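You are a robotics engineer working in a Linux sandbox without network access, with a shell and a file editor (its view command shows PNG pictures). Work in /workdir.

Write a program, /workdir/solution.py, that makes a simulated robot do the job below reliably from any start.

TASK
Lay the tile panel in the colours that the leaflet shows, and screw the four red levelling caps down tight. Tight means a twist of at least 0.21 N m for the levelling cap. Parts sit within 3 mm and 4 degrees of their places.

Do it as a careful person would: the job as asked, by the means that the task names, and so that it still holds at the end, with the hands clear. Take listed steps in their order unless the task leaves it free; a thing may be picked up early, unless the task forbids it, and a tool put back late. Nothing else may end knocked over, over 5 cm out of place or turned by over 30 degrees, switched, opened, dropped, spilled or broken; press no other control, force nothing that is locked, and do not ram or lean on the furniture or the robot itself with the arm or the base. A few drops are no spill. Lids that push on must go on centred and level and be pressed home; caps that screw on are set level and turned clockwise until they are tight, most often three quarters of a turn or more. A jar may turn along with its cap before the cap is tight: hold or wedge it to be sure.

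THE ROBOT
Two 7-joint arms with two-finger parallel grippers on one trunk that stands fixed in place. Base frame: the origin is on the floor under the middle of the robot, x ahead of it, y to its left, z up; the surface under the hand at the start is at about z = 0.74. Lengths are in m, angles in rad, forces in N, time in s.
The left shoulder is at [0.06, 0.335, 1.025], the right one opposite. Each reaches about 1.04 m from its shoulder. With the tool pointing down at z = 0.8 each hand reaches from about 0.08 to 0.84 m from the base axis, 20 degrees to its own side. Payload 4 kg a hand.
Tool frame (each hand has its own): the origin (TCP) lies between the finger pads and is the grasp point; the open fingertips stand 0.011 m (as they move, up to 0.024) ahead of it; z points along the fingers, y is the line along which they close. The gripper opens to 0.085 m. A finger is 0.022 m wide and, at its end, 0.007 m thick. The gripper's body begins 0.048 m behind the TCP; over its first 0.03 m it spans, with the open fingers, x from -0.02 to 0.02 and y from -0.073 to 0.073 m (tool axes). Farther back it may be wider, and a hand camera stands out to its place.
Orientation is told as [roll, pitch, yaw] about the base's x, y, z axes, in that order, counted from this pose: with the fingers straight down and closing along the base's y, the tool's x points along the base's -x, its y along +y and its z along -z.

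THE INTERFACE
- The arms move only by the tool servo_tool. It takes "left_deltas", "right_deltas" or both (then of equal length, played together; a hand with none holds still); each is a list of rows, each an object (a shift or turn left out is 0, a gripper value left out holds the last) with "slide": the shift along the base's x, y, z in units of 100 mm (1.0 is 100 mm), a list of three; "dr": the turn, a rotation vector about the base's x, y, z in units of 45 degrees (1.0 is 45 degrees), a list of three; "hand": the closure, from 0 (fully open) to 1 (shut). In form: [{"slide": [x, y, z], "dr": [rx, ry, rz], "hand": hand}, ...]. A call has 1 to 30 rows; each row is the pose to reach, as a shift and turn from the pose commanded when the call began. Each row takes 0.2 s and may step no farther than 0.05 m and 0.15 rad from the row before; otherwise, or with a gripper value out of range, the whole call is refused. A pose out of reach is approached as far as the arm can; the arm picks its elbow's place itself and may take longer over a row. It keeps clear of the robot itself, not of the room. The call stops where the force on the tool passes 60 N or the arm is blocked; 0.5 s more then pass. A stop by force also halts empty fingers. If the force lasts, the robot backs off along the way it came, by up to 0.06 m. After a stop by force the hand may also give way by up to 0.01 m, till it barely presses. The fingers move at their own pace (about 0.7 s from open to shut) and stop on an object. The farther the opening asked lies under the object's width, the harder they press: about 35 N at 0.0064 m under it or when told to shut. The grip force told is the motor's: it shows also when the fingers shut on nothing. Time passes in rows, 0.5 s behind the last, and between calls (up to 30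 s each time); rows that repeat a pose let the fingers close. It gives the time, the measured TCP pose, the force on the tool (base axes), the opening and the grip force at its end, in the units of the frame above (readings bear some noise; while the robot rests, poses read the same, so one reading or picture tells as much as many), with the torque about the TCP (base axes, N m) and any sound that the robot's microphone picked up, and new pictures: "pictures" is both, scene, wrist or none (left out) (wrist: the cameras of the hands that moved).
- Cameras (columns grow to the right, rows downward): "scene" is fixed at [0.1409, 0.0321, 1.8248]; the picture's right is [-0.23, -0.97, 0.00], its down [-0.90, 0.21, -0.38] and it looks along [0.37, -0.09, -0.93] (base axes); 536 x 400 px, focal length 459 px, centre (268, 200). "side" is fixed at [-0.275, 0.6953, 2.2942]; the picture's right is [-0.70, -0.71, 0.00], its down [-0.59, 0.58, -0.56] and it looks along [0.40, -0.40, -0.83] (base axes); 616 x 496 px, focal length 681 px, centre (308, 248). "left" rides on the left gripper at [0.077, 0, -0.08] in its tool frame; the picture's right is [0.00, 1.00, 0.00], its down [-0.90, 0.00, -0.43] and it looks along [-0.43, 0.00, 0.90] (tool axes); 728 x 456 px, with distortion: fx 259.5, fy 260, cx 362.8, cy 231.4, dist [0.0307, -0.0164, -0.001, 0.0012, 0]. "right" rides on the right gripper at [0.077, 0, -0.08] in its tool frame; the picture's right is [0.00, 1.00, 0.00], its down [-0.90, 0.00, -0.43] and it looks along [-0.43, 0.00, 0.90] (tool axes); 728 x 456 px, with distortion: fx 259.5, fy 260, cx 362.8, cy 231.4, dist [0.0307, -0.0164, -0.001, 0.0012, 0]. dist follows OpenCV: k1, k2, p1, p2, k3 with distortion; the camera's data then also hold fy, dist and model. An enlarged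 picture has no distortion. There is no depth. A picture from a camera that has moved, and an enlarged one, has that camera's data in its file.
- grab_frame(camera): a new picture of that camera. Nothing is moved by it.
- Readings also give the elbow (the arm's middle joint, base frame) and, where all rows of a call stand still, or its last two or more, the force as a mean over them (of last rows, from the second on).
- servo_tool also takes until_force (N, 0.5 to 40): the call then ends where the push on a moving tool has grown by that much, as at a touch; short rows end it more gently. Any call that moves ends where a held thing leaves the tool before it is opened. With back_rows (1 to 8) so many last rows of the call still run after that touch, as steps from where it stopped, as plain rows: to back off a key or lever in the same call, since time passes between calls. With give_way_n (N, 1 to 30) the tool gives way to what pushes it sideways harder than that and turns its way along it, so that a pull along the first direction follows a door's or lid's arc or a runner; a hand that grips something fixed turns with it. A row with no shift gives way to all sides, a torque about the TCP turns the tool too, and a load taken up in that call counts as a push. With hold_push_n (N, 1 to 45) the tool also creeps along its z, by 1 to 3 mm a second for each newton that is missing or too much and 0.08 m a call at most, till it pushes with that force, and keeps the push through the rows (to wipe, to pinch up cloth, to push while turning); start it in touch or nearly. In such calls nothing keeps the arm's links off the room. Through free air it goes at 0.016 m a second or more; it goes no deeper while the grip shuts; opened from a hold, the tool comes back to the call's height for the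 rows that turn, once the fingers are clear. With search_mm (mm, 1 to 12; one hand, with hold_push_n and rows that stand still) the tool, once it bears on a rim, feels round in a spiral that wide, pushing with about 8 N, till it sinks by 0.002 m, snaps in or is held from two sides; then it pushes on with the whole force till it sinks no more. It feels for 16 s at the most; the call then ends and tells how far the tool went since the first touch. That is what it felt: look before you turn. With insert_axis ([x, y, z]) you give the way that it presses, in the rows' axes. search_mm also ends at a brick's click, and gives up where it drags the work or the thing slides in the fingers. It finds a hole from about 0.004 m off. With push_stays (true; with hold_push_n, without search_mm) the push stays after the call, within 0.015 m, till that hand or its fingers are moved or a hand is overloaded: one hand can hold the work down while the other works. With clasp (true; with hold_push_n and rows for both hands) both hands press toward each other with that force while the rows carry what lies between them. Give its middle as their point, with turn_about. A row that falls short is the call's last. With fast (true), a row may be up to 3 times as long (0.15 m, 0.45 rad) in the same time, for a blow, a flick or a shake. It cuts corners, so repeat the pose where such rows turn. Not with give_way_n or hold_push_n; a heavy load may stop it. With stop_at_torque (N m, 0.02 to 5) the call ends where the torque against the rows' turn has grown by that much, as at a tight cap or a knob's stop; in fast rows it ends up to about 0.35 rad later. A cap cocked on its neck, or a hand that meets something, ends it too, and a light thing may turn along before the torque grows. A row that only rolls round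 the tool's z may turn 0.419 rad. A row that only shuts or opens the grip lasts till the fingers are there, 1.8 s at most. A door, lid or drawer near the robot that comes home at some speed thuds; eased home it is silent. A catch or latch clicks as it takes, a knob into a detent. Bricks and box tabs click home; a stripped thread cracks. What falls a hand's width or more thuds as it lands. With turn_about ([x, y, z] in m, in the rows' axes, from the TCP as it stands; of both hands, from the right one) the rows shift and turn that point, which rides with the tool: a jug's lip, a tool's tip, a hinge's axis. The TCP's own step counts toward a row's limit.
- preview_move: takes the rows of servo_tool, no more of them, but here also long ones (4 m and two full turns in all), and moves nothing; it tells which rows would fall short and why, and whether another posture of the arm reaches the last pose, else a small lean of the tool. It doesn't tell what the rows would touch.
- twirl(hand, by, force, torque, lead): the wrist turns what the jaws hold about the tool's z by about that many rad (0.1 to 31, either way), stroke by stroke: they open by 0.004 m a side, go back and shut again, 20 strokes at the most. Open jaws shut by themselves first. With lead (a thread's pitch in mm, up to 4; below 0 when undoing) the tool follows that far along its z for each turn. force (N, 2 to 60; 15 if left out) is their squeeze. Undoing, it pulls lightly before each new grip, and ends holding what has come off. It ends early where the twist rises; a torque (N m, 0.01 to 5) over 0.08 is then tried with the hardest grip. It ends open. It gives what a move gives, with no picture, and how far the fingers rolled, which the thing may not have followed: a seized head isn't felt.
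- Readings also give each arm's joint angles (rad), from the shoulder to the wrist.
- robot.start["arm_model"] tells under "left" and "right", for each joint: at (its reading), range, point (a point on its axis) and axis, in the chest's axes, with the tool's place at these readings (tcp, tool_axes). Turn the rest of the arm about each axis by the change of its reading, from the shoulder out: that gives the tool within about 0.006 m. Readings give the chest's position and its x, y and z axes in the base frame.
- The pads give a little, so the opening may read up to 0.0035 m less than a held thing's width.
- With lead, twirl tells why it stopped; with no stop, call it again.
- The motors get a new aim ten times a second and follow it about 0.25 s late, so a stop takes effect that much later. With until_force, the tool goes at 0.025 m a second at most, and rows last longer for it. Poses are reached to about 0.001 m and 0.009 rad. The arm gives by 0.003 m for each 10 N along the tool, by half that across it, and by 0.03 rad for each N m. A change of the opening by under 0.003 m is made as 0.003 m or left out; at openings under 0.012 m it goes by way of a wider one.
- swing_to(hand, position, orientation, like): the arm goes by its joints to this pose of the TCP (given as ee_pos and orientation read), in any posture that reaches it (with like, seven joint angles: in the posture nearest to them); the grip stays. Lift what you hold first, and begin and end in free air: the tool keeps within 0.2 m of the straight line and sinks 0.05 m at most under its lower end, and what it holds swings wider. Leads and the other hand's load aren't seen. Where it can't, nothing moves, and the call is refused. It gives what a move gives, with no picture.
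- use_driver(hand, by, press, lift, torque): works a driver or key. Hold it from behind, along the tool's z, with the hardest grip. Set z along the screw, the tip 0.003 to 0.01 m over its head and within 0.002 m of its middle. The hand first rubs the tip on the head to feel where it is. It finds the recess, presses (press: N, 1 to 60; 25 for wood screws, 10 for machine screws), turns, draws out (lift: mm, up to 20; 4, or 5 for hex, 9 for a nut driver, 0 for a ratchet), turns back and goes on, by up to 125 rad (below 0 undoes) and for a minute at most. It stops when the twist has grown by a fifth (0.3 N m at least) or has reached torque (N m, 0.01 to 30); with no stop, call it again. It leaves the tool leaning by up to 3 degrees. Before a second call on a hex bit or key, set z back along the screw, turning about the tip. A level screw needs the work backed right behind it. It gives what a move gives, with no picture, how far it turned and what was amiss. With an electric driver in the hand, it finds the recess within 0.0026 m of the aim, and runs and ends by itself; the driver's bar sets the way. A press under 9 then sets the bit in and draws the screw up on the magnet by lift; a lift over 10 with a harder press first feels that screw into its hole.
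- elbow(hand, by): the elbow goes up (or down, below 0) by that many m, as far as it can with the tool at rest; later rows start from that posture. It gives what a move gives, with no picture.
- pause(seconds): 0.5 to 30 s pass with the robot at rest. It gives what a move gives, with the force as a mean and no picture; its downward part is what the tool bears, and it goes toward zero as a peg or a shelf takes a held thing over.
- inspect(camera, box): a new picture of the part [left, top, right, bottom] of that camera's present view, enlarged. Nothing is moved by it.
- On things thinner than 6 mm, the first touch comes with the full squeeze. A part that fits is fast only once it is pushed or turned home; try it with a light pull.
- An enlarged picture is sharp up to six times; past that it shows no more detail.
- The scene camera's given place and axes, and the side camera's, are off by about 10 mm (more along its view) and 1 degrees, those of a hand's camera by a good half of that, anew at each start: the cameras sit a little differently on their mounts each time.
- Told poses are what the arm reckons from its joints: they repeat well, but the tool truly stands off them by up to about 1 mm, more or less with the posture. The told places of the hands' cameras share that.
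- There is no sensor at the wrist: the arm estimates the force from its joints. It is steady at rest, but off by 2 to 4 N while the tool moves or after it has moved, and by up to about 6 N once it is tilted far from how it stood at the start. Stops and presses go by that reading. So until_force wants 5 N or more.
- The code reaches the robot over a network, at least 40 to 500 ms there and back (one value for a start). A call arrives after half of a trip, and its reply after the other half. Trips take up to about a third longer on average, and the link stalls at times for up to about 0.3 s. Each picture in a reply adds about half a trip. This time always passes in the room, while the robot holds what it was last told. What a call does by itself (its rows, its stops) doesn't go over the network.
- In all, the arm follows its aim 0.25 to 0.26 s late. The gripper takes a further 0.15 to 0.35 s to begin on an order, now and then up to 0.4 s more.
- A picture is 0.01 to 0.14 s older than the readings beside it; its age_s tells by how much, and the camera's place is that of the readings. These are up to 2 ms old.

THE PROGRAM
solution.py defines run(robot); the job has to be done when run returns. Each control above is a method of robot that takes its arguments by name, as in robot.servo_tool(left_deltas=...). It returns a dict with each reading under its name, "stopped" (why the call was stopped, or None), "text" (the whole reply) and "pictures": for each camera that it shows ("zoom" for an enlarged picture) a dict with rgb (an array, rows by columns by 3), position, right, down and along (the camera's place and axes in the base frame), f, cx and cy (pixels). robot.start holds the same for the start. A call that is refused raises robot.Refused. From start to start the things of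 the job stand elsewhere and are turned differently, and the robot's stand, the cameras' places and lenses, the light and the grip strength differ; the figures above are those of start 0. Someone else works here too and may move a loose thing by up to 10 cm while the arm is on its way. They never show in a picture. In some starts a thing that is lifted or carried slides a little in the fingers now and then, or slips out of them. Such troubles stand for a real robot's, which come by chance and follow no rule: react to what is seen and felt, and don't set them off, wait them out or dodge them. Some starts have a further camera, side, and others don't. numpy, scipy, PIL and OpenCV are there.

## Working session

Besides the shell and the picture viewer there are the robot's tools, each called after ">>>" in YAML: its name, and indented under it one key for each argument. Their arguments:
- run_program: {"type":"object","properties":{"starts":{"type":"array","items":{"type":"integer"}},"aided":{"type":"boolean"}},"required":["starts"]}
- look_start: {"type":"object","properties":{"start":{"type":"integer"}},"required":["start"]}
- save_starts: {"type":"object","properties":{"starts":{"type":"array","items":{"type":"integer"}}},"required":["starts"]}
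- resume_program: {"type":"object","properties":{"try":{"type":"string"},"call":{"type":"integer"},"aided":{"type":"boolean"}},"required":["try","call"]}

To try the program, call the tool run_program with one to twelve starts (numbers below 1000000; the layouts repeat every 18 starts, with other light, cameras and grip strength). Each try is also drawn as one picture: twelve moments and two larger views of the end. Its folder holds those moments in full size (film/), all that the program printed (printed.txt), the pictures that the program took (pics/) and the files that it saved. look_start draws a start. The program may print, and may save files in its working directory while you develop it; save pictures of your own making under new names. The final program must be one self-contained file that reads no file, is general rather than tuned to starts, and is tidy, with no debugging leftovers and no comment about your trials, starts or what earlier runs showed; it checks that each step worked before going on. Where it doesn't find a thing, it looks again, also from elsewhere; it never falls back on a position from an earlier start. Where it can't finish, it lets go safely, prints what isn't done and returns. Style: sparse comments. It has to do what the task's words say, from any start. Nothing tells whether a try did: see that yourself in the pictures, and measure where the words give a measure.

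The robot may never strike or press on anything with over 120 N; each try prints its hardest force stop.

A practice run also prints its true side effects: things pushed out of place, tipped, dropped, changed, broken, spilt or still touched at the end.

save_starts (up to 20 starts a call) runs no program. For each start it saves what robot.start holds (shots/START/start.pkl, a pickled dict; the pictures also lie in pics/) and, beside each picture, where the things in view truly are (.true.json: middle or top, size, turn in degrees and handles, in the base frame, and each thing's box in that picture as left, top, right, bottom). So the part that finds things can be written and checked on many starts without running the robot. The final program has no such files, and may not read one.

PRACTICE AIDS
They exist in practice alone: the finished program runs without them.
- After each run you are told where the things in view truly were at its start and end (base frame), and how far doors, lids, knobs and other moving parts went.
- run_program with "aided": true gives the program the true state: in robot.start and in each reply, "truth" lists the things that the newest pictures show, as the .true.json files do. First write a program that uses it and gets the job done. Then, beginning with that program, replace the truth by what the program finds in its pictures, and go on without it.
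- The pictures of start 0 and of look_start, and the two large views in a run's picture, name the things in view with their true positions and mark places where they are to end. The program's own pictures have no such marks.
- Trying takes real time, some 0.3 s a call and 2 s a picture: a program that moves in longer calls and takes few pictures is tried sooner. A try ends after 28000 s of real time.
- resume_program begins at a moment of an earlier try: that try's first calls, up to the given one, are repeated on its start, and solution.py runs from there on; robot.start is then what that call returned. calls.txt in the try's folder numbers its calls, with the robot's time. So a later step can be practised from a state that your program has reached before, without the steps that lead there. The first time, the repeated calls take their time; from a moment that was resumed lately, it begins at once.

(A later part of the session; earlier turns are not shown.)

```bash
cd /workdir; cat dev/ba0.py; cat dev/geo.py; cat tl.txt | head -80
```

```text
import pickle,glob,numpy as np,cv2
from scipy.spatial.transform import Rotation as Rot
from scipy.optimize import least_squares
fs=sorted(glob.glob('runs/004_start0/p0*.pkl'))
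D=[pickle.load(open(f,'rb')) for f in fs]
def camR(p): return np.array([p['right'],p['down'],p['along']]).T
def back(p,uv,z):
    d=np.c_[(uv[:,0]-p['cx'])/p['f'],(uv[:,1]-p['cy'])/p['f'],np.ones(len(uv))]@camR(p).T
    return p['position']+d*((z-p['position'][2])/d[:,2])[:,None]
def ortho(p,z,x0,x1,y0,y1,res):
    xs=np.arange(x1,x0,-res);ys=np.arange(y1,y0,-res)
    X,Y=np.meshgrid(xs,ys,indexing='ij')
    P=np.stack([X,Y,np.full_like(X,z)],-1)
    c=(P-p['position'])@camR(p)
    u=c[...,0]/c[...,2]*p['f']+p['cx'];v=c[...,1]/c[...,2]*p['f']+p['cy']
    return cv2.remap(p['rgb'],u.astype('f4'),v.astype('f4'),cv2.INTER_LINEAR)
if __name__=='__main__':
    from PIL import Image
    ims=[ortho(D[i]['pic'],0.76,0.41,0.66,-0.17,0.19,0.0004) for i in (0,18,32,50)]
    Image.fromarray(np.vstack([np.hstack(ims[:2]),np.hstack(ims[2:])])).save('v/a.png')
    for i in (0,1,2,3): print({k:v for k,v in D[i]['pic'].items() if k!='rgb'},D[i]['box'],D[i]['read']['right_ee_pos'],D[i]['read']['right_orientation'])
import sys; sys.path.insert(0,'dev')
from ba0 import *
from scipy.ndimage import gaussian_filter1d
from scipy.sparse import lil_matrix
names='zb half vfar vbat hb v0 p1 p2 u1 u2 u3 ue um Lh Lv W h1 h2 t vnear'.split()
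x0=np.array([0,162,108,-90,10,-81,50.3,25.3,40,93,129,146,73,15,13,4,3.5,7,0.6,-108])
def prism(prof,L,M,c):
    prof=np.array(prof);n=len(prof);E=[]
    d=np.roll(prof,-1,0)-prof; nr=np.c_[np.zeros(n),-d[:,1],d[:,0]]; nr/=np.linalg.norm(nr,axis=1)[:,None]
    for i in range(n):
        a=prof[i];b=prof[(i+1)%n]
        E.append([[-L/2,*a],[L/2,*a],nr[i],nr[i-1]])
        for s in(-1,1): E.append([[s*L/2,*a],[s*L/2,*b],nr[i],[s,0,0]])
    E=np.array(E,float)@M.T;E[:,:2]+=c
    return E
RZ=np.array([[0,-1,0],[1,0,0],[0,0,1.]])
def model(x):
    g=dict(zip(names,x));E=[]
    W,h1,h2,t=g['W'],g['h1'],g['h2'],g['t']
    prof=[(-W/2,0),(-W/2,h1),(-t/2,h2),(t/2,h2),(W/2,h1),(W/2,0)]
    vs=g['v0']+np.array([0,1,2,3,3])*g['p1']+np.array([0,0,0,0,1])*g['p2']
    for v in vs:
        for u in (g['u1'],g['u2'],g['u3']):
            for s in(-1,1): E.append(prism(prof,g['Lh'],np.eye(3),[s*u,v,0]))
    for k in range(4):
        for u in ([-g['ue'],g['ue']]+([0] if k!=1 else [-g['um'],g['um']])):
            E.append(prism(prof,g['Lv'],RZ,[u,(vs[k]+vs[k+1])/2,0]))
    E=np.concatenate(E)
    B=prism([(g['vnear'],0),(g['vnear'],g['hb']),(g['vbat'],g['hb']),(g['vbat'],0)],2*g['half'],np.eye(3),[0,0,0])
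    P=prism([(g['vbat'],-10),(g['vbat'],0),(g['vfar'],0),(g['vfar'],-10)],2*g['half'],np.eye(3),[0,0,0])
    B=B[[3,4,5,6]];P=P[[4,5,6]]
    return np.concatenate([E,B,P])/np.array([1000,1000,1,1])[None,:,None]
E0=model(x0);Ls=np.linalg.norm(E0[:,1]-E0[:,0],axis=1)
idx=[];fr=[]
for i,L in enumerate(Ls):
    if L<0.0025: continue
    n=1 if L<0.006 else 3 if L<0.017 else int(L/0.004)
    for k in range(n): idx.append(i);fr.append((k+1)/(n+1))
idx=np.array(idx);fr=np.array(fr)[:,None]
def pts(x):
    E=model(x)[idx];return E[:,0]*(1-fr)+E[:,1]*fr,E[:,1]-E[:,0],E[:,2],E[:,3]
def proj(p,Rc,tc,P):
    c=P@Rc.T+tc
    return np.c_[c[:,0]/c[:,2]*p['f']+p['cx'],c[:,1]/c[:,2]*p['f']+p['cy']],c[:,2]
def measure(p,Rc,tc,x,s_mm):
    P,T,n1,n2=pts(x);cam=-Rc.T@tc;d=cam-P;d/=np.linalg.norm(d,axis=1)[:,None]
    uv,z=proj(p,Rc,tc,P);uv2,_=proj(p,Rc,tc,P+T/np.linalg.norm(T,axis=1)[:,None]*1e-3)
    t=uv2-uv;tl=np.linalg.norm(t,axis=1);t/=tl[:,None];n=np.c_[-t[:,1],t[:,0]]
    H,Wd=p['rgb'].shape[:2]
    ok=(np.maximum((d*n1).sum(1),(d*n2).sum(1))>0.1)&(z>0.03)&(uv[:,0]>10)&(uv[:,0]<Wd-10)&(uv[:,1]>10)&(uv[:,1]<H-10)&(tl*np.linalg.norm(T,axis=1)*1000>6)
    ii=np.where(ok)[0]
    if len(ii)<10: return ii[:0],uv[:0],n[:0],z[:0]
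    uv,n,t,z=uv[ii],n[ii],t[ii],z[ii]
    s=np.maximum(s_mm*1e-3*p['f']/z,0.8);k=np.arange(-20,20.1,0.5)
    im=p['rgb'].astype('f4')
    pr=0
    for a in(-1,0,1):
        q=uv[:,None]+n[:,None]*k[None,:,None]+a*t[:,None]
        pr=pr+cv2.remap(im,q[...,0].astype('f4'),q[...,1].astype('f4'),cv2.INTER_LINEAR)/3
    g=np.linalg.norm(gaussian_filter1d(pr,1.4,axis=1,order=1),axis=2)*2
    pk=np.zeros_like(g,bool);pk[:,1:-1]=(g[:,1:-1]>g[:,:-2])&(g[:,1:-1]>=g[:,2:])
    sc=np.where(pk,g*np.exp(-0.5*(k[None]/s[:,None])**2),0);j=sc.argmax(1).clip(1,len(k)-2);r=np.arange(len(j))
    a,b,c=g[r,j-1],g[r,j],g[r,j+1];off=k[j]+0.25*(a-c)/np.minimum(a-2*b+c,-1e-6)
    good=(sc[r,j]>4)&(abs(off)<2.5*s)
    return ii[good],(uv+n*off[:,None])[good],n[good],np.minimum(b[good]/25,1)
def blobs(p):
    g=p['rgb'].min(2);k=int(p['f']/0.2*0.012)|1
    th=cv2.morphologyEx(g,cv2.MORPH_TOPHAT,np.ones((k,k),'u1'))
    n,l,st,c=cv2.connectedComponentsWithStats((th>50).astype('u1'))
    return c[1:][st[1:,4]>15]
def centres(x):
    E=model(x)[:43*18].reshape(43,18,4,3);c=E[:,:,:2].mean((1,2));c[:,2]=0.0045;return c
if __name__=='__main__':
    Rb=Rot.from_euler('z',np.radians(-89)).as_matrix();tb=np.array([0.535,0.013,0.756])
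    V=[]
    for i,d in enumerate(D):
        if d['box'] is None or i in(25,57): continue
        p=d['pic'];Rc=camR(p).T@Rb;tc=camR(p).T@(tb-p['position'])
        if i%2==1 and V and V[-1][0]==i-1: Rc,tc=V[-1][2].copy(),V[-1][3].copy()
        else:
            b=blobs(p);C=centres(x0)
            for thr in(0.012,0.006,0.003,0.002):
                uv,z=proj(p,Rc,tc,C);dd=np.linalg.norm(uv[:,None]-b[None],axis=2);j=dd.argmin(1);ok=(dd.min(1)<thr*p['f']/z)&(z>0.03)
                def res(q): return np.r_[(proj(p,Rot.from_rotvec(q[:3]).as_matrix()@Rc,tc+q[3:],C[ok])[0]-b[j[ok]]).ravel(),q[:3]/0.005,q[3:]/0.003]
                q=least_squares(res,np.zeros(6),loss='cauchy',f_scale=2,x_scale=1e-3).x;Rc=Rot.from_rotvec(q[:3]).as_matrix()@Rc;tc=tc+q[3:]
        V.append([i,p,Rc,tc])
    x=x0.astype(float);free=[i for i,n in enumerate(names) if n not in('zb','half','vfar')]
    for it,s in enumerate([1.5,1,1,.7,.7,.5,.5,.4,.3,.3,.3]):
        Ms=[measure(p,Rc,tc,x,s) for i,p,Rc,tc in V]
        for inner in range(3):
            P=pts(x)[0];dP=[]
            for f in free:
                xx=x.copy();xx[f]+=0.01;dP.append((pts(xx)[0]-P)/0.01)
            nP=len(free);N=nP+6*len(V);Hh=np.zeros((N,N));gg=np.zeros(N);rs=[]
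            for vi,((i,p,Rc,tc),(ii,uv,n,w)) in enumerate(zip(V,Ms)):
                if len(ii)<10: continue
                f=lambda R,t,Q:((proj(p,R,t,Q)[0]-uv)*n).sum(1)
                r=f(Rc,tc,P[ii]);J=[(f(Rc,tc,P[ii]+d[ii]*0.01)-r)/0.01 for d in dP]
                for k in range(6):
                    q=np.zeros(6);q[k]=1e-6;J.append((f(Rot.from_rotvec(q[:3]).as_matrix()@Rc,tc+q[3:],P[ii])-r)/1e-6)
                J=np.array(J).T;ww=w/(1+(r/max(0.5,s*1.5))**2);cols=np.r_[:nP,nP+6*vi:nP+6*vi+6]
                Hh[np.ix_(cols,cols)]+=J.T@(J*ww[:,None]);gg[cols]+=J.T@(r*ww);rs.append(np.median(abs(r)))
            Hh+=np.diag(np.r_[np.full(nP,1e-1),np.tile([1e4]*3+[1e5]*3,len(V))])
            dl=-np.linalg.solve(Hh,gg);x[free]+=dl[:nP]
            for vi,v in enumerate(V):
                q=dl[nP+6*vi:nP+6*vi+6];v[2]=Rot.from_rotvec(q[:3]).as_matrix()@v[2];v[3]=v[3]+q[3:]
        print(it,np.round(np.median(rs),3),' '.join(f'{n}={v:.2f}' for n,v in zip(names,x)))
    pickle.dump((x,[(i,Rc,tc) for i,p,Rc,tc in V]),open('dev/geo.pkl','wb'))
    from PIL import Image
    ims=[]
    for i,p,Rc,tc in V:
        if i not in(0,8,16,22,23,18): continue
        im=p['rgb'].copy();E=model(x);cam=-Rc.T@tc
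        for e in E:
            if max((cam-e[0])@e[2],(cam-e[0])@e[3])>0:
                uv,z=proj(p,Rc,tc,e[:2])
                if z.min()>0.02: cv2.line(im,tuple((uv[0]*16).astype(int).tolist()),tuple((uv[1]*16).astype(int).tolist()),(255,0,0),1,cv2.LINE_AA,4)
        ims.append(im)
    Image.fromarray(np.vstack([np.hstack(ims[k:k+2]) for k in(0,2,4)])).save('v/a.png')
== 0 ['scene', 'right', 'left', 'side'] [0.4398, 0.1328, 1.0759] [0.4486, -0.3069, 1.0936] [0.0002, 0.0002, 1.0248]
    blue border tile [0.566, -0.345, 0.755] [0.14, 0.02, 0.012] -85.0 0 [0.749, 0.761]
    blue border tile [0.613, -0.341, 0.755] [0.14, 0.02, 0.012] -85.0 0 [0.749, 0.761]
    green half tile [0.479, -0.273, 0.755] [0.068, 0.045, 0.012] 7.0 0 [0.749, 0.761]
    green wall tile [0.514, 0.335, 0.755] [0.14, 0.045, 0.012] -97.0 0 [0.749, 0.761]
    green wall tile [0.585, 0.326, 0.755] [0.14, 0.045, 0.012] -97.0 0 [0.749, 0.761]
    levelling cap [0.666, -0.312, 0.761] [0.033, 0.033, 0.025] -85.0 0 [0.749, 0.774]
    levelling cap [0.671, -0.36, 0.761] [0.033, 0.033, 0.025] -85.0 0 [0.749, 0.774]
    levelling cap [0.671, -0.252, 0.761] [0.033, 0.033, 0.025] 24.0 0 [0.749, 0.774]
    levelling cap [0.675, -0.408, 0.761] [0.033, 0.033, 0.025] -85.0 0 [0.749, 0.774]
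    long tile board [0.549, 0.33, 0.744] [0.19, 0.3, 0.009] -97.0 0 [0.74, 0.749]
    small tile board [0.549, -0.347, 0.744] [0.19, 0.3, 0.009] -85.0 0 [0.74, 0.749]
    tile backer board [0.535, 0.013, 0.763] [0.324, 0.216, 0.047] -89.0 0 [0.74, 0.787]
    white half tile [0.51, -0.398, 0.755] [0.068, 0.045, 0.012] -85.0 0 [0.749, 0.761]
    white wall tile [0.421, 0.418, 0.755] [0.14, 0.045, 0.012] -144.0 0 [0.749, 0.761]
    white wall tile [0.656, 0.317, 0.755] [0.14, 0.045, 0.012] -97.0 0 [0.749, 0.761]
    yellow wall tile [0.429, -0.405, 0.755] [0.14, 0.045, 0.012] 104.0 0 [0.749, 0.761]
== 1 ['scene', 'right', 'left', 'side'] [0.5217, 0.1524, 1.0136] [0.5117, -0.3625, 1.0045] [-0.0, -0.0, 1.0248]
    blue border tile [0.541, -0.35, 0.755] [0.14, 0.02, 0.012] 84.0 0 [0.749, 0.761]
    blue border tile [0.595, -0.28, 0.755] [0.14, 0.02, 0.012] -98.0 0 [0.749, 0.761]
    green half tile [0.496, -0.217, 0.755] [0.068, 0.045, 0.012] -98.0 0 [0.749, 0.761]
    green wall tile [0.515, 0.378, 0.755] [0.14, 0.045, 0.012] -96.0 0 [0.749, 0.761]
    green wall tile [0.587, 0.371, 0.755] [0.14, 0.045, 0.012] -96.0 0 [0.749, 0.761]
    levelling cap [0.639, -0.36, 0.761] [0.033, 0.033, 0.025] -98.0 0 [0.749, 0.774]
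    levelling cap [0.646, -0.312, 0.761] [0.033, 0.033, 0.025] -98.0 0 [0.749, 0.774]
    levelling cap [0.653, -0.265, 0.761] [0.033, 0.033, 0.025] -98.0 0 [0.749, 0.774]
    levelling cap [0.656, -0.195, 0.761] [0.033, 0.033, 0.025] -152.0 0 [0.749, 0.774]
    long tile board [0.551, 0.375, 0.744] [0.19, 0.3, 0.009] -96.0 0 [0.74, 0.749]
    small tile board [0.531, -0.271, 0.744] [0.19, 0.3, 0.009] -98.0 0 [0.74, 0.749]
    tile backer board [0.543, 0.08, 0.763] [0.324, 0.216, 0.047] 167.0 0 [0.74, 0.787]
    white half tile [0.482, -0.312, 0.755] [0.068, 0.045, 0.012] -98.0 0 [0.749, 0.761]
    white wall tile [0.417, 0.328, 0.755] [0.14, 0.045, 0.012] -113.0 0 [0.749, 0.761]
    white wall tile [0.659, 0.364, 0.755] [0.14, 0.045, 0.012] -96.0 0 [0.749, 0.761]
    yellow wall tile [0.417, -0.254, 0.755] [0.14, 0.045, 0.012] -98.0 0 [0.749, 0.761]
== 2 ['scene', 'right', 'left', 'side'] [0.4961, 0.2213, 1.0526] [0.4882, -0.3145, 0.9877] [-0.0001, 0.0002, 1.0247]
    blue border tile [0.575, -0.228, 0.755] [0.14, 0.02, 0.012] -90.0 0 [0.749, 0.761]
    blue border tile [0.632, -0.306, 0.755] [0.14, 0.02, 0.012] 89.0 0 [0.749, 0.761]
    green half tile [0.515, -0.181, 0.755] [0.068, 0.045, 0.012] -90.0 0 [0.749, 0.761]
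    green wall tile [0.504, 0.42, 0.755] [0.14, 0.045, 0.012] -90.0 0 [0.749, 0.761]
    green wall tile [0.576, 0.42, 0.755] [0.14, 0.045, 0.012] -90.0 0 [0.749, 0.761]
    levelling cap [0.62, -0.171, 0.761] [0.033, 0.033, 0.025] -176.0 0 [0.749, 0.774]
    levelling cap [0.678, -0.299, 0.761] [0.033, 0.033, 0.025] -90.0 0 [0.749, 0.774]
    levelling cap [0.678, -0.251, 0.761] [0.033, 0.033, 0.025] -90.0 0 [0.749, 0.774]
    levelling cap [0.678, -0.203, 0.761] [0.033, 0.033, 0.025] -90.0 0 [0.749, 0.774]
    long tile board [0.54, 0.42, 0.744] [0.19, 0.3, 0.009] -90.0 0 [0.74, 0.749]
    small tile board [0.558, -0.228, 0.744] [0.19, 0.3, 0.009] -90.0 0 [0.74, 0.749]
    tile backer board [0.57, 0.098, 0.763] [0.324, 0.216, 0.047] -61.0 0 [0.74, 0.787]
    white half tile [0.515, -0.277, 0.755] [0.068, 0.045, 0.012] -90.0 0 [0.749, 0.761]
    white wall tile [0.406, 0.388, 0.755] [0.14, 0.045, 0.012] -116.0 0 [0.749, 0.761]
    white wall tile [0.674, 0.479, 0.755] [0.14, 0.045, 0.012] 79.0 0 [0.749, 0.761]
    yellow wall tile [0.448, -0.248, 0.755] [0.14, 0.045, 0.012] 88.0 0 [0.749, 0.761]
== 3 ['scene', 'right', 'left', 'side'] [0.5112, 0.183, 1.0325] [0.4272, -0.1706, 1.0677] [0.0, -0.0001, 1.0248]
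    blue border tile [0.653, -0.242, 0.755] [0.14, 0.02, 0.012] -93.0 0 [0.749, 0.761]
    blue border tile [0.7, -0.244, 0.755] [0.14, 0.02, 0.012] -93.0 0 [0.749, 0.761]
    green half tile [0.596, -0.19, 0.755] [0.068, 0.045, 0.012] -93.0 0 [0.749, 0.761]
    green wall tile [0.631, 0.453, 0.755] [0.14, 0.045, 0.012] -97.0 0 [0.749, 0.761]
    green wall tile [0.702, 0.444, 0.755] [0.14, 0.045, 0.012] -97.0 0 [0.749, 0.761]
    levelling cap [0.752, -0.319, 0.761] [0.033, 0.033, 0.025] -93.0 0 [0.749, 0.774]
    levelling cap [0.755, -0.271, 0.761] [0.033, 0.033, 0.025] -93.0 0 [0.749, 0.774]
    levelling cap [0.758, -0.224, 0.761] [0.033, 0.033, 0.025] -93.0 0 [0.749, 0.774]
    levelling cap [0.77, -0.157, 0.761] [0.033, 0.033, 0.025] -61.0 0 [0.749, 0.774]
    long tile board [0.667, 0.448, 0.744] [0.19, 0.3, 0.009] -97.0 0 [0.74, 0.749]
    small tile board [0.636, -0.241, 0.744] [0.19, 0.3, 0.009] -93.0 0 [0.74, 0.749]
    tile backer board [0.598, 0.086, 0.763] [0.324, 0.216, 0.047] -82.0 0 [0.74, 0.787]
    white half tile [0.593, -0.261, 0.755] [0.068, 0.045, 0.012] 177.0 0 [0.749, 0.761]
    white wall tile [0.559, 0.462, 0.755] [0.14, 0.045, 0.012] -97.0 0 [0.749, 0.761]
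    white wall tile [0.778, 0.503, 0.755] [0.14, 0.045, 0.012] 75.0 0 [0.749, 0.761]
    yellow wall tile [0.522, -0.234, 0.755] [0.14, 0.045, 0.012] -93.0 0 [0.749, 0.761]
== 4 ['scene', 'right', 'left', 'side'] [0.5216, 0.1528, 0.9894] [0.4679, -0.277, 1.0672] [-0.0, 0.0001, 1.0246]
    blue border tile [0.59, -0.341, 0.755] [0.14, 0.02, 0.012] -94.0 0 [0.749, 0.761]
    blue border tile [0.637, -0.345, 0.755] [0.14, 0.02, 0.012] -94.0 0 [0.749, 0.761]
    green half tile [0.533, -0.29, 0.755] [0.068, 0.045, 0.012] -94.0 0 [0.749, 0.761]
    green wall tile [0.56, 0.315, 0.755] [0.14, 0.045, 0.012] -98.0 0 [0.749, 0.761]
    green wall tile [0.631, 0.305, 0.755] [0.14, 0.045, 0.012] -98.0 0 [0.749, 0.761]
    levelling cap [0.678, -0.439, 0.761] [0.033, 0.033, 0.025] 43.0 0 [0.749, 0.774]
    levelling cap [0.691, -0.372, 0.761] [0.033, 0.033, 0.025] -94.0 0 [0.749, 0.774]
    levelling cap [0.694, -0.324, 0.761] [0.033, 0.033, 0.025] -94.0 0 [0.749, 0.774]
    levelling cap [0.698, -0.277, 0.761] [0.033, 0.033, 0.025] -94.0 0 [0.749, 0.774]
    long tile board [0.595, 0.31, 0.744] [0.19, 0.3, 0.009] -98.0 0 [0.74, 0.749]
    small tile board [0.573, -0.34, 0.744] [0.19, 0.3, 0.009] -94.0 0 [0.74, 0.749]
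```

View /workdir/start0/pics/000_scene.png

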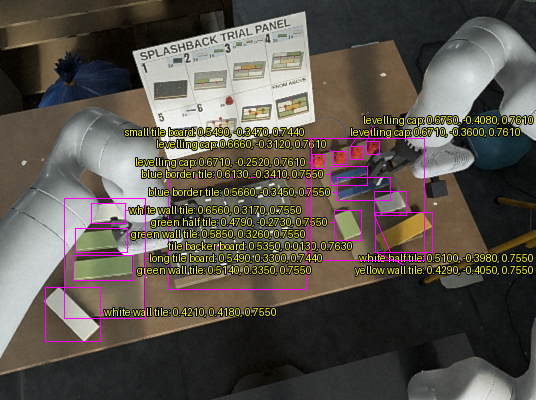

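```bash
cd /workdir; ls runs/007_start0 runs/007_start0/pics | head -80; cat dev/e4.py | head -120; grep -E "backer|^==" tl.txt | cut -c1-110; cat runs/007_start0/calls.txt | head -30
```

```text
runs/007_start0:
calls.txt
film
film.png
p000_left.pkl
p001_left.pkl
p002_left.pkl
p003_left.pkl
p004_left.pkl
p005_left.pkl
p006_left.pkl
p007_left.pkl
p008_left.pkl
p009_left.pkl
p010_right.pkl
p011_right.pkl
p012_right.pkl
p013_right.pkl
p014_right.pkl
p015_right.pkl
p016_right.pkl
p017_right.pkl
p018_right.pkl
p019_right.pkl
p020_right.pkl
pics
printed.txt
solution.py

runs/007_start0/pics:
000_left.json
000_left.png
000_right.json
000_right.png
000_scene.json
000_scene.png
000_side.json
000_side.png
003_left.json
003_left.png
009_left.json
009_left.png
013_left.json
013_left.png
015_left.json
015_left.png
020_left.json
020_left.png
022_left.json
022_left.png
028_left.json
028_left.png
032_left.json
032_left.png
034_left.json
034_left.png
039_left.json
039_left.png
043_right.json
043_right.png
049_right.json
049_right.png
053_right.json
053_right.png
055_right.json
055_right.png
060_right.json
060_right.png
062_right.json
062_right.png
068_right.json
068_right.png
069_zoom.json
069_zoom.png
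073_zoom.json
073_zoom.png
076_zoom.json
076_zoom.png
079_right.json
079_right.png
def run(robot):
    b=B(robot)
    b.go('left',[0.45,0.40,1.0],[0,0,0])
    for h,c,yaw,(u,v),off in (('left',(0.514,0.335),83,(-72.5,-57.5),0),('left',(0.656,0.317),83,(72.5,-57.5),0),('right',(0.429,-0.405),-76,(0,-7.5),0.017)):
        a=np.radians(yaw);ax=np.array([np.cos(a),np.sin(a)]);g=np.array(c)+off*ax+(np.array([0,0.001]) if h=='left' else 0)
        b.go(h,[*g,0.86],[0,0,a],hand=1-0.058/0.085);b.snap(h)
        b.go(h,[*g,0.80]);b.go(h,[*g,0.761+0.0218-0.005],step=0.01);b.show(h,'down')
        b.grip(h,1-0.037/0.085);b.show(h,'grip')
        b.go(h,[*g,0.84],step=0.02);b.show(h,'lift');b.snap(h)
        a=np.radians(91.28 if h=='left' else -88.72);ax=np.array([np.cos(a),np.sin(a)]);g=bp(h,u,v)+off*ax
        b.go(h,[*g,0.84],[0,0,a]);b.go(h,[*g,0.822]);b.snap(h);b.show(h,'hover')
        b.go(h,[*g,0.800],step=0.004,until_force=6);b.show(h,'low');b.snap(h)
        b.go(h,[*g,0.785],step=0.001,until_force=5);b.show(h,'touch')
        b.grip(h,1-0.049/0.085);b.show(h,'open')
        b.go(h,[*g,0.86]);r=b.snap(h);print([t for t in r['truth'] if 'wall' in t['name'] and abs(t['centre'][1])<0.2])
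        if u>0: b.go(h,[0.45,0.40,1.0],[0,0,0.5])
    h='right';g=np.array([0.666,-0.312])
    b.go(h,[*g,0.86],[0,0,-1.5],hand=1-0.045/0.085);b.snap(h)
    b.go(h,[*g,0.80]);b.go(h,[*g,0.774+0.024-0.012],step=0.01);b.grip(h,1.0);b.show(h,'cap')
    b.go(h,[*g,0.85]);b.snap(h);b.snap(h,[280,190,450,296])
    g=bp(h,0,-32.5);b.go(h,[*g,0.85]);b.go(h,[*g,0.83]);b.snap(h,[280,190,450,296]);b.show(h,'hover')
    b.go(h,[*g,0.805],step=0.001,until_force=5);b.show(h,'touch');b.snap(h,[280,190,450,296])
    print('MARK')
    for k in range(14):
        b.last=robot.twirl(hand=h,by=1.57,force=15,torque=0.08,lead=0.7);b.show(h,'twirl')
        r=robot.grab_frame(camera=h);print([t for t in r['truth'] if 'cap' in t['name'] and abs(t['centre'][1])<0.2])
        if b.last['stopped']: break
    b.snap(h,[280,190,450,296])
== 0 ['scene', 'right', 'left', 'side'] [0.4398, 0.1328, 1.0759] [0.4486, -0.3069, 1.0936] [0.0002, 0.0002, 1.
    tile backer board [0.535, 0.013, 0.763] [0.324, 0.216, 0.047] -89.0 0 [0.74, 0.787]
== 1 ['scene', 'right', 'left', 'side'] [0.5217, 0.1524, 1.0136] [0.5117, -0.3625, 1.0045] [-0.0, -0.0, 1.0248
    tile backer board [0.543, 0.08, 0.763] [0.324, 0.216, 0.047] 167.0 0 [0.74, 0.787]
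== 2 ['scene', 'right', 'left', 'side'] [0.4961, 0.2213, 1.0526] [0.4882, -0.3145, 0.9877] [-0.0001, 0.0002, 1
    tile backer board [0.57, 0.098, 0.763] [0.324, 0.216, 0.047] -61.0 0 [0.74, 0.787]
== 3 ['scene', 'right', 'left', 'side'] [0.5112, 0.183, 1.0325] [0.4272, -0.1706, 1.0677] [0.0, -0.0001, 1.024
    tile backer board [0.598, 0.086, 0.763] [0.324, 0.216, 0.047] -82.0 0 [0.74, 0.787]
== 4 ['scene', 'right', 'left', 'side'] [0.5216, 0.1528, 0.9894] [0.4679, -0.277, 1.0672] [-0.0, 0.0001, 1.024
    tile backer board [0.596, 0.007, 0.763] [0.324, 0.216, 0.047] -163.0 0 [0.74, 0.787]
== 5 ['scene', 'right', 'left', 'side'] [0.5324, 0.1092, 1.003] [0.4699, -0.2737, 1.0375] [-0.0, 0.0002, 1.024
    tile backer board [0.579, 0.069, 0.763] [0.324, 0.216, 0.047] 174.0 0 [0.74, 0.787]
== 6 ['scene', 'right', 'left', 'side'] [0.5404, 0.0558, 1.091] [0.4813, -0.4019, 1.06] [0.0001, 0.0001, 1.024
    tile backer board [0.696, 0.007, 0.763] [0.324, 0.216, 0.047] -89.0 0 [0.74, 0.787]
== 7 ['scene', 'right', 'left', 'side'] [0.4899, 0.2352, 1.0658] [0.4315, -0.1606, 1.0581] [0.0001, -0.0002, 1
    tile backer board [0.667, 0.084, 0.763] [0.324, 0.216, 0.047] -83.0 0 [0.74, 0.787]
== 8 ['scene', 'right', 'left', 'side'] [0.5338, 0.1036, 1.0207] [0.4642, -0.2831, 1.0504] [0.0002, -0.0001, 1
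    tile backer board [0.479, -0.01, 0.763] [0.324, 0.216, 0.047] -168.0 0 [0.74, 0.787]
== 9 ['scene', 'right', 'left', 'side'] [0.374, 0.0415, 1.0245] [0.4534, -0.4481, 1.0389] [-0.0, -0.0001, 1.02
    tile backer board [0.577, -0.055, 0.763] [0.324, 0.216, 0.047] 95.0 0 [0.74, 0.787]
== 10 ['scene', 'right', 'left', 'side'] [0.4354, 0.1484, 1.0883] [0.4807, -0.2536, 1.0034] [-0.0001, -0.0001,
    tile backer board [0.547, 0.157, 0.763] [0.324, 0.216, 0.047] 169.0 0 [0.74, 0.787]
== 11 ['scene', 'right', 'left', 'side'] [0.4572, 0.048, 0.9865] [0.455, -0.2977, 1.0373] [-0.0001, 0.0001, 1.
    tile backer board [0.603, -0.075, 0.763] [0.324, 0.216, 0.047] -6.0 0 [0.74, 0.787]
== 12 ['scene', 'right', 'left', 'side'] [0.4335, 0.1545, 1.0588] [0.4694, -0.2741, 1.0934] [0.0001, -0.0003, 
    tile backer board [0.712, 0.022, 0.763] [0.324, 0.216, 0.047] -88.0 0 [0.74, 0.787]
== 13 ['scene', 'right', 'left', 'side'] [0.5165, 0.1681, 0.9919] [0.5146, -0.1749, 0.9916] [0.0, 0.0, 1.0249]
    tile backer board [0.64, 0.102, 0.763] [0.324, 0.216, 0.047] 70.0 0 [0.74, 0.787]
== 14 ['scene', 'right', 'left', 'side'] [0.504, 0.202, 1.0224] [0.4578, -0.2933, 1.0363] [0.0001, -0.0, 1.024
    tile backer board [0.607, 0.061, 0.763] [0.324, 0.216, 0.047] -88.0 0 [0.74, 0.787]
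== 15 ['scene', 'right', 'left', 'side'] [0.4382, 0.142, 1.084] [0.4744, -0.2641, 1.0012] [-0.0, -0.0, 1.0248]
    tile backer board [0.664, 0.075, 0.763] [0.324, 0.216, 0.047] 9.0 0 [0.74, 0.787]
== 16 ['scene', 'right', 'left', 'side'] [0.5341, 0.1, 1.015] [0.5184, -0.3535, 0.9893] [-0.0, 0.0002, 1.0248]
    tile backer board [0.629, 0.02, 0.763] [0.324, 0.216, 0.047] -97.0 0 [0.74, 0.787]
== 17 ['scene', 'right', 'left', 'side'] [0.3758, 0.0099, 1.038] [0.4679, -0.4366, 1.065] [-0.0001, -0.0001, 1
    tile backer board [0.58, -0.068, 0.763] [0.324, 0.216, 0.047] -171.0 0 [0.74, 0.787]
1 2.0 s servo_tool
2 4.8 s servo_tool
3 4.8 s grab_frame
4 5.9 s servo_tool
5 7.0 s servo_tool
6 9.1 s servo_tool
7 10.4 s servo_tool
8 10.5 s grab_frame
9 12.6 s servo_tool
10 13.3 s servo_tool
11 13.4 s grab_frame
12 15.2 s servo_tool
13 15.3 s grab_frame
14 18.6 s servo_tool
15 20.0 s servo_tool
16 21.1 s servo_tool
17 21.2 s grab_frame
18 23.4 s servo_tool
19 23.5 s grab_frame
20 24.5 s servo_tool
21 25.7 s servo_tool
22 27.5 s servo_tool
23 28.9 s servo_tool
24 29.0 s grab_frame
25 31.8 s servo_tool
26 32.6 s servo_tool
27 32.7 s grab_frame
28 34.5 s servo_tool
29 34.6 s grab_frame
30 38.1 s servo_tool
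```

```bash
cd /workdir; cat dev/e5.py | head -50; python3 -c "
import pickle,glob
from PIL import Image
for f in sorted(glob.glob('runs/004_start0/p0*.pkl'))[20:34]:
    d=pickle.load(open(f,'rb'));print(f,d['box'],d['read'][d['cam']+'_ee_pos'],d['read'][d['cam']+'_orientation'])
d=pickle.load(open('runs/007_start0/p001_left.pkl','rb'));print({k:v for k,v in d['pic'].items() if k!='rgb'});print(d['read']);print(d['truth'])
"; ls v | head -50
```

```text
def run(robot):
    robot.start.update(robot.pause(seconds=0.5))
    b=B(robot);h='right'
    def cap(): return [(t['centre'][2],t['yaw']) for t in robot.grab_frame(camera=h)['truth'] if ('cap' in t['name'] or 'backer' in t['name']) and abs(t['centre'][1])<0.2]
    p=np.array([0.5013,0.0127,0.812])
    for y in (2.0,3.5,5.0): b.go(h,p,[0,0,y])
    b.last=robot.twirl(hand=h,by=12,force=15,torque=0.3,lead=1.5);b.show(h);print(b.last['right_joint angles'],cap());b.sync(h)
    b.snap(h,[280,190,450,296])
    b.last=robot.twirl(hand=h,by=1,force=15,torque=0.3,lead=1.5);b.show(h);print(cap());b.sync(h)
    q=b.last['right_joint angles'][6];yaw=b.last['right_orientation'][2]
    for k in range(3):
        yaw+=(2-q)/3;b.go(h,p,[0,0,yaw])
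    b.grip(h,1.0);o=[]
    for k in range(36):
        yaw-=0.06
        b.go(h,p,[0,0,yaw]);r=b.last
        o.append((r[h+'_torque'][2],round(r[h+'_gripper_width']*1000,1),[l[:60] for l in r['text'].split('\n') if not l.startswith(('left_','right_','chest','clock','right joints'))] or ''))
    print(o,cap())
    b.grip(h,0.5);b.go(h,p+[0,0,0.05]);b.grip(h,1.0)
    b.last=robot.swing_to(hand=h,position=[0.6,0.0,0.87],orientation=[0,0,-1.57]);b.sync(h)
    b.go(h,[*bp(h,0,125),0.85],[0,0,-1.55]);b.go(h,[*bp(h,0,125),0.775]);b.go(h,[*bp(h,0,35),0.775],step=0.006,until_force=25);b.show(h)
    b.go(h,[*bp(h,0,45),0.775]);b.go(h,[*bp(h,0,45),0.87])
runs/004_start0/p020_right.pkl [130, 0, 600, 300] [0.5357, -0.0007, 0.9201] [0.003, -0.002, -1.492]
runs/004_start0/p021_right.pkl [270, 100, 460, 220] [0.5357, -0.0007, 0.9201] [0.003, -0.002, -1.492]
runs/004_start0/p022_right.pkl [130, 0, 600, 300] [0.4995, 0.0007, 0.8304] [0.004, -0.602, -0.007]
runs/004_start0/p023_right.pkl [270, 100, 460, 220] [0.4995, 0.0007, 0.8304] [0.004, -0.602, -0.007]
runs/004_start0/p024_right.pkl None [0.6604, 0.0397, 1.0197] [-0.002, -0.496, 0.002]
runs/004_start0/p025_right.pkl [200, 120, 520, 320] [0.6604, 0.0397, 1.0197] [-0.002, -0.496, 0.002]
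runs/004_start0/p026_right.pkl None [0.4501, -0.3998, 1.0] [-0.004, -0.005, 0.0]
runs/004_start0/p027_right.pkl None [0.4502, -0.3998, 1.0] [-0.004, -0.005, 0.0]
runs/004_start0/p028_right.pkl None [0.4502, -0.3998, 1.0] [-0.004, -0.005, 0.0]
runs/004_start0/p029_right.pkl None [0.4502, -0.3998, 1.0] [-0.004, -0.005, 0.0]
runs/004_start0/p030_right.pkl None [0.4502, -0.3998, 1.0] [-0.004, -0.005, 0.0]
runs/004_start0/p031_right.pkl None [0.4502, -0.3998, 1.0] [-0.004, -0.005, 0.0]
runs/004_start0/p032_left.pkl [130, 0, 600, 300] [0.55, -0.0002, 0.9191] [0.003, 0.002, 0.0]
runs/004_start0/p033_left.pkl [270, 100, 460, 220] [0.55, -0.0002, 0.9191] [0.003, 0.002, 0.0]
{'position': array([0.5047, 0.2615, 0.92  ]), 'right': array([-0.9921,  0.1258,  0.0026]), 'down': array([0.1148, 0.8968, 0.4272]), 'along': array([ 0.0515,  0.4241, -0.9042]), 'f': 259.5, 'cx': 362.8, 'cy': 231.4, 'fy': 260.0, 'dist': array([ 0.0307, -0.0164, -0.001 ,  0.0012,  0.    ]), 'model': 'radial', 'age_s': 0.082}
{'stopped': None, 'text': "clock: 10.4\nleft_ee_pos: [0.5144, 0.3366, 0.84]\nleft_orientation: [0.002, 0.004, 1.445]\nleft_force: [0.2, 0.9, 0.4]\nleft_torque: [-0.05, -0.08, -0.04]\nleft_gripper_width: 0.0448\nleft_grip_force: 34.2\nleft_joint angles: [-0.227, 0.62, -0.309, 1.765, 0.244, 0.798, 1.496]\nleft_elbow: [0.295, 0.39, 1.368]\nright_ee_pos: [0.4487, -0.3069, 1.0936]\nright_orientation: [0.0, 0.0, -0.002]\nright_force: [0.2, 0.2, -0.6]\nright_torque: [0.04, 0.02, 0.07]\nright_gripper_width: 0.0851\nright_grip_force: 0.1\nright_joint angles: [-0.824, 0.527, -1.456, 1.473, 0.524, 1.597, 2.543]\nright_elbow: [0.192, -0.4889, 1.3919]\nleft joints allow a turn about the tool's z of: [2.269, -5.76]\nchest position: [0.0002, 0.0002, 1.0248]\nchest axes: [[1.0, 0.0, 0.0], [0.0, 1.0, 0.0], [0.0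, 0.0, 1.0]]", 'clock': 10.4, 'left_ee_pos': [0.5144, 0.3366, 0.84], 'left_orientation': [0.002, 0.004, 1.445], 'left_force': [0.2, 0.9, 0.4], 'left_torque': [-0.05, -0.08, -0.04], 'left_gripper_width': 0.0448, 'left_grip_force': 34.2, 'left_joint angles': [-0.227, 0.62, -0.309, 1.765, 0.244, 0.798, 1.496], 'left_elbow': [0.295, 0.39, 1.368], 'right_ee_pos': [0.4487, -0.3069, 1.0936], 'right_orientation': [0.0, 0.0, -0.002], 'right_force': [0.2, 0.2, -0.6], 'right_torque': [0.04, 0.02, 0.07], 'right_gripper_width': 0.0851, 'right_grip_force': 0.1, 'right_joint angles': [-0.824, 0.527, -1.456, 1.473, 0.524, 1.597, 2.543], 'right_elbow': [0.192, -0.4889, 1.3919], "left joints allow a turn about the tool's z of": [2.269, -5.76], 'chest position': [0.0002, 0.0002, 1.0248], 'chest axes': [[1.0, 0.0, 0.0], [0.0, 1.0, 0.0], [0.0, 0.0, 1.0]], 'truth': [{'name': 'tile backer board', 'centre': [0.535, 0.013, 0.763], 'size': [0.324, 0.216, 0.047], 'yaw': -89.0, 'tilt': 0, 'foot_top_z': [0.74, 0.787]}, {'name': 'green wall tile', 'centre': [0.515, 0.336, 0.817], 'size': [0.14, 0.045, 0.012], 'yaw': -97.0, 'tilt': 0, 'foot_top_z': [0.811, 0.823]}, {'name': 'white wall tile', 'centre': [0.656, 0.317, 0.755], 'size': [0.14, 0.045, 0.012], 'yaw': -97.0, 'tilt': 0, 'foot_top_z': [0.749, 0.761]}, {'name': 'white half tile', 'centre': [0.51, -0.398, 0.755], 'size': [0.068, 0.045, 0.012], 'yaw': -85.0, 'tilt': 0, 'foot_top_z': [0.749, 0.761]}, {'name': 'yellow wall tile', 'centre': [0.429, -0.405, 0.755], 'size': [0.14, 0.045, 0.012], 'yaw': 104.0, 'tilt': 0, 'foot_top_z': [0.749, 0.761]}, {'name': 'green half tile', 'centre': [0.479, -0.273, 0.755], 'size': [0.068, 0.045, 0.012], 'yaw': 7.0, 'tilt': 0, 'foot_top_z': [0.749, 0.761]}, {'name': 'white wall tile', 'centre': [0.421, 0.418, 0.755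], 'size': [0.14, 0.045, 0.012], 'yaw': -144.0, 'tilt': 0, 'foot_top_z': [0.749, 0.761]}, {'name': 'green wall tile', 'centre': [0.585, 0.326, 0.755], 'size': [0.14, 0.045, 0.012], 'yaw': -97.0, 'tilt': 0, 'foot_top_z': [0.749, 0.761]}, {'name': 'blue border tile', 'centre': [0.566, -0.345, 0.755], 'size': [0.14, 0.02, 0.012], 'yaw': -85.0, 'tilt': 0, 'foot_top_z': [0.749, 0.761]}, {'name': 'blue border tile', 'centre': [0.613, -0.341, 0.755], 'size': [0.14, 0.02, 0.012], 'yaw': -85.0, 'tilt': 0, 'foot_top_z': [0.749, 0.761]}, {'name': 'levelling cap', 'centre': [0.671, -0.252, 0.761], 'size': [0.033, 0.033, 0.025], 'yaw': 24.0, 'tilt': 0, 'foot_top_z': [0.749, 0.774]}, {'name': 'levelling cap', 'centre': [0.666, -0.312, 0.761], 'size': [0.033, 0.033, 0.025], 'yaw': -85.0, 'tilt': 0, 'foot_top_z': [0.749, 0.774]}, {'name': 'levelling cap', 'centre': [0.671, -0.36, 0.761], 'size': [0.033, 0.033, 0.025], 'yaw': -85.0, 'tilt': 0, 'foot_top_z': [0.749, 0.774]}, {'name': 'levelling cap', 'centre': [0.675, -0.408, 0.761], 'size': [0.033, 0.033, 0.025], 'yaw': -85.0, 'tilt': 0, 'foot_top_z': [0.749, 0.774]}, {'name': 'long tile board', 'centre': [0.549, 0.33, 0.744], 'size': [0.19, 0.3, 0.009], 'yaw': -97.0, 'tilt': 0, 'foot_top_z': [0.74, 0.749]}, {'name': 'small tile board', 'centre': [0.549, -0.347, 0.744], 'size': [0.19, 0.3, 0.009], 'yaw': -85.0, 'tilt': 0, 'foot_top_z': [0.74, 0.749]}]}
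[{'name': 'tile backer board', 'centre': [0.535, 0.013, 0.763], 'size': [0.324, 0.216, 0.047], 'yaw': -89.0, 'tilt': 0, 'foot_top_z': [0.74, 0.787]}, {'name': 'green wall tile', 'centre': [0.515, 0.335, 0.817], 'size': [0.14, 0.045, 0.012], 'yaw': -97.0, 'tilt': 0, 'foot_top_z': [0.811, 0.823]}, {'name': 'white wall tile', 'centre': [0.656, 0.317, 0.755], 'size': [0.14, 0.045, 0.012], 'yaw': -97.0, 'tilt': 0, 'foot_top_z': [0.749, 0.761]}, {'name': 'white half tile', 'centre': [0.51, -0.398, 0.755], 'size': [0.068, 0.045, 0.012], 'yaw': -85.0, 'tilt': 0, 'foot_top_z': [0.749, 0.761]}, {'name': 'yellow wall tile', 'centre': [0.429, -0.405, 0.755], 'size': [0.14, 0.045, 0.012], 'yaw': 104.0, 'tilt': 0, 'foot_top_z': [0.749, 0.761]}, {'name': 'green half tile', 'centre': [0.479, -0.273, 0.755], 'size': [0.068, 0.045, 0.012], 'yaw': 7.0, 'tilt': 0, 'foot_top_z': [0.749, 0.761]}, {'name': 'white wall tile', 'centre': [0.421, 0.418, 0.755], 'size': [0.14, 0.045, 0.012], 'yaw': -144.0, 'tilt': 0, 'foot_top_z': [0.749, 0.761]}, {'name': 'green wall tile', 'centre': [0.585, 0.326, 0.755], 'size': [0.14, 0.045, 0.012], 'yaw': -97.0, 'tilt': 0, 'foot_top_z': [0.749, 0.761]}, {'name': 'blue border tile', 'centre': [0.566, -0.345, 0.755], 'size': [0.14, 0.02, 0.012], 'yaw': -85.0, 'tilt': 0, 'foot_top_z': [0.749, 0.761]}, {'name': 'blue border tile', 'centre': [0.613, -0.341, 0.755], 'size': [0.14, 0.02, 0.012], 'yaw': -85.0, 'tilt': 0, 'foot_top_z': [0.749, 0.761]}, {'name': 'levelling cap', 'centre': [0.671, -0.252, 0.761], 'size': [0.033, 0.033, 0.025], 'yaw': 24.0, 'tilt': 0, 'foot_top_z': [0.749, 0.774]}, {'name': 'levelling cap', 'centre': [0.666, -0.312, 0.761], 'size': [0.033, 0.033, 0.025], 'yaw': -85.0, 'tilt': 0, 'foot_top_z': [0.749, 0.774]}, {'name': 'levelling cap', 'centre':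 [0.671, -0.36, 0.761], 'size': [0.033, 0.033, 0.025], 'yaw': -85.0, 'tilt': 0, 'foot_top_z': [0.749, 0.774]}, {'name': 'levelling cap', 'centre': [0.675, -0.408, 0.761], 'size': [0.033, 0.033, 0.025], 'yaw': -85.0, 'tilt': 0, 'foot_top_z': [0.749, 0.774]}, {'name': 'long tile board', 'centre': [0.549, 0.33, 0.744], 'size': [0.19, 0.3, 0.009], 'yaw': -97.0, 'tilt': 0, 'foot_top_z': [0.74, 0.749]}, {'name': 'small tile board', 'centre': [0.549, -0.347, 0.744], 'size': [0.19, 0.3, 0.009], 'yaw': -85.0, 'tilt': 0, 'foot_top_z': [0.74, 0.749]}]
a.png
b.png
scenes0.png
scenes1.png
```

```bash
cd /workdir; mkdir -p src; cat > dev/c1.py <<'EOF'
import numpy as np, pickle, time
from scipy.spatial.transform import Rotation as Rot
DOWN=np.diag([-1.,1.,-1.])
def rz(a): return Rot.from_euler('z',a).as_matrix()
def frame(q): return Rot.from_rotvec([q[4],q[5],0]).as_matrix()@rz(q[3])@DOWN
class Arm:
    def __init__(s,robot,name):
        s.robot,s.name,s.side=robot,name,1 if name=='left' else -1
        o=robot.start[name+'_orientation']
        s.q=np.r_[robot.start[name+'_ee_pos'],o[2],o[0],o[1]];s.sh=np.array([0.06,0.335*s.side])
    def rows(s,goal):
        goal=np.r_[goal,np.zeros(6-len(goal))];d=goal-s.q
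        n=max(1,int(np.ceil(max(np.linalg.norm(d[:3])/0.045,(abs(d[3])+np.linalg.norm(d[4:]))/0.145))))
        R=frame(s.q);out=[]
        for i in list(range(1,n+1))+[n]:
            q=s.q+d*i/n
            out.append({'slide':((q-s.q)[:3]*10).tolist(),'dr':(Rot.from_matrix(frame(q)@R.T).as_rotvec()/(np.pi/4)).tolist()})
        s.q=goal
        return out
    def go(s,goal,**kw):
        goal=np.r_[goal,np.zeros(6-len(goal))]
        if abs(goal[3]-s.q[3])>3.5: s.go((goal+s.q)/2)
        s.last=s.robot.servo_tool(**{s.name+'_deltas':s.rows(goal)},**kw)
        e=np.array(s.last[s.name+'_ee_pos'])-goal[:3]
        if s.last['stopped'] or np.linalg.norm(e)>0.002: print('!!',s.name,goal.round(3),e.round(4),s.last['stopped'])
        return s.last
    def az(s,p): d=np.array(p[:2])-s.sh;return np.arctan2(d[1],d[0])
LOG=[]
def keep(tag,a,r,key=None):
    pic=r['pictures'][key or a.name]
    LOG.append(dict(tag=tag,hand=a.name,pic=pic,q=a.q.copy(),truth=r.get('truth'),read={k:v for k,v in a.last.items() if k.startswith(a.name)}))
    return r
def run(robot):
    t0=time.time()
    L,R=Arm(robot,'left'),Arm(robot,'right')
    for a in (R,L): keep('side',a,a.go([0.55,0.36*a.side,1.03,a.side*np.pi/2],pictures='wrist'))
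    for a in (L,R):
        r=keep('mid',a,a.go([0.55,0.02*a.side,1.03,a.side*np.pi/2],pictures='wrist'))
        b=[t for t in r['truth'] if 'backer' in t['name']][0]['centre']
        if a is L:
            keep('leaf',a,a.go([0.58,0.08,1.05,0,0,-0.6],pictures='wrist'))
            keep('leafz',a,robot.inspect(camera=a.name,box=[220,90,510,272]),'zoom')
        d=np.array(b[:2])-a.sh;c=a.sh+d*min(1,0.6/np.linalg.norm(d))
        for psi,t in ((0.3,0.3),(1.9,-0.3),(3.4,0.3),(5.0,-0.3)):
            yaw=a.az(c)+a.side*psi
            tilt=t*np.array([-np.sin(a.az(c)+0.8*np.sign(psi-2.5)),np.cos(a.az(c)+0.8*np.sign(psi-2.5))])
            keep('cal',a,a.go([*c,0.86,yaw,*tilt],pictures='wrist'))
        print(a.name,[round(l['read'][a.name+'_joint angles'][6],2) for l in LOG[-4:]])
        a.go([*c,0.95,a.side*2.5])
        a.go([0.42,0.45*a.side,1.0,a.side*np.pi/2])
    print('clock',R.last['clock'],'real',time.time()-t0)
    for rows in ([{'slide':[0.1,0,0],'dr':[0,0,-0.5]}],[{'slide':[0.001,0,0.001],'dr':[0,0,-0.5]}],[{'dr':[0,0,-0.5]}]):
        try: robot.servo_tool(right_deltas=rows);print('ok',rows)
        except robot.Refused as e: print('refused',str(e)[:150])
    pickle.dump(LOG,open('log.pkl','wb'))
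EOF
cp dev/c1.py solution.py
```

```text
(no output)
```

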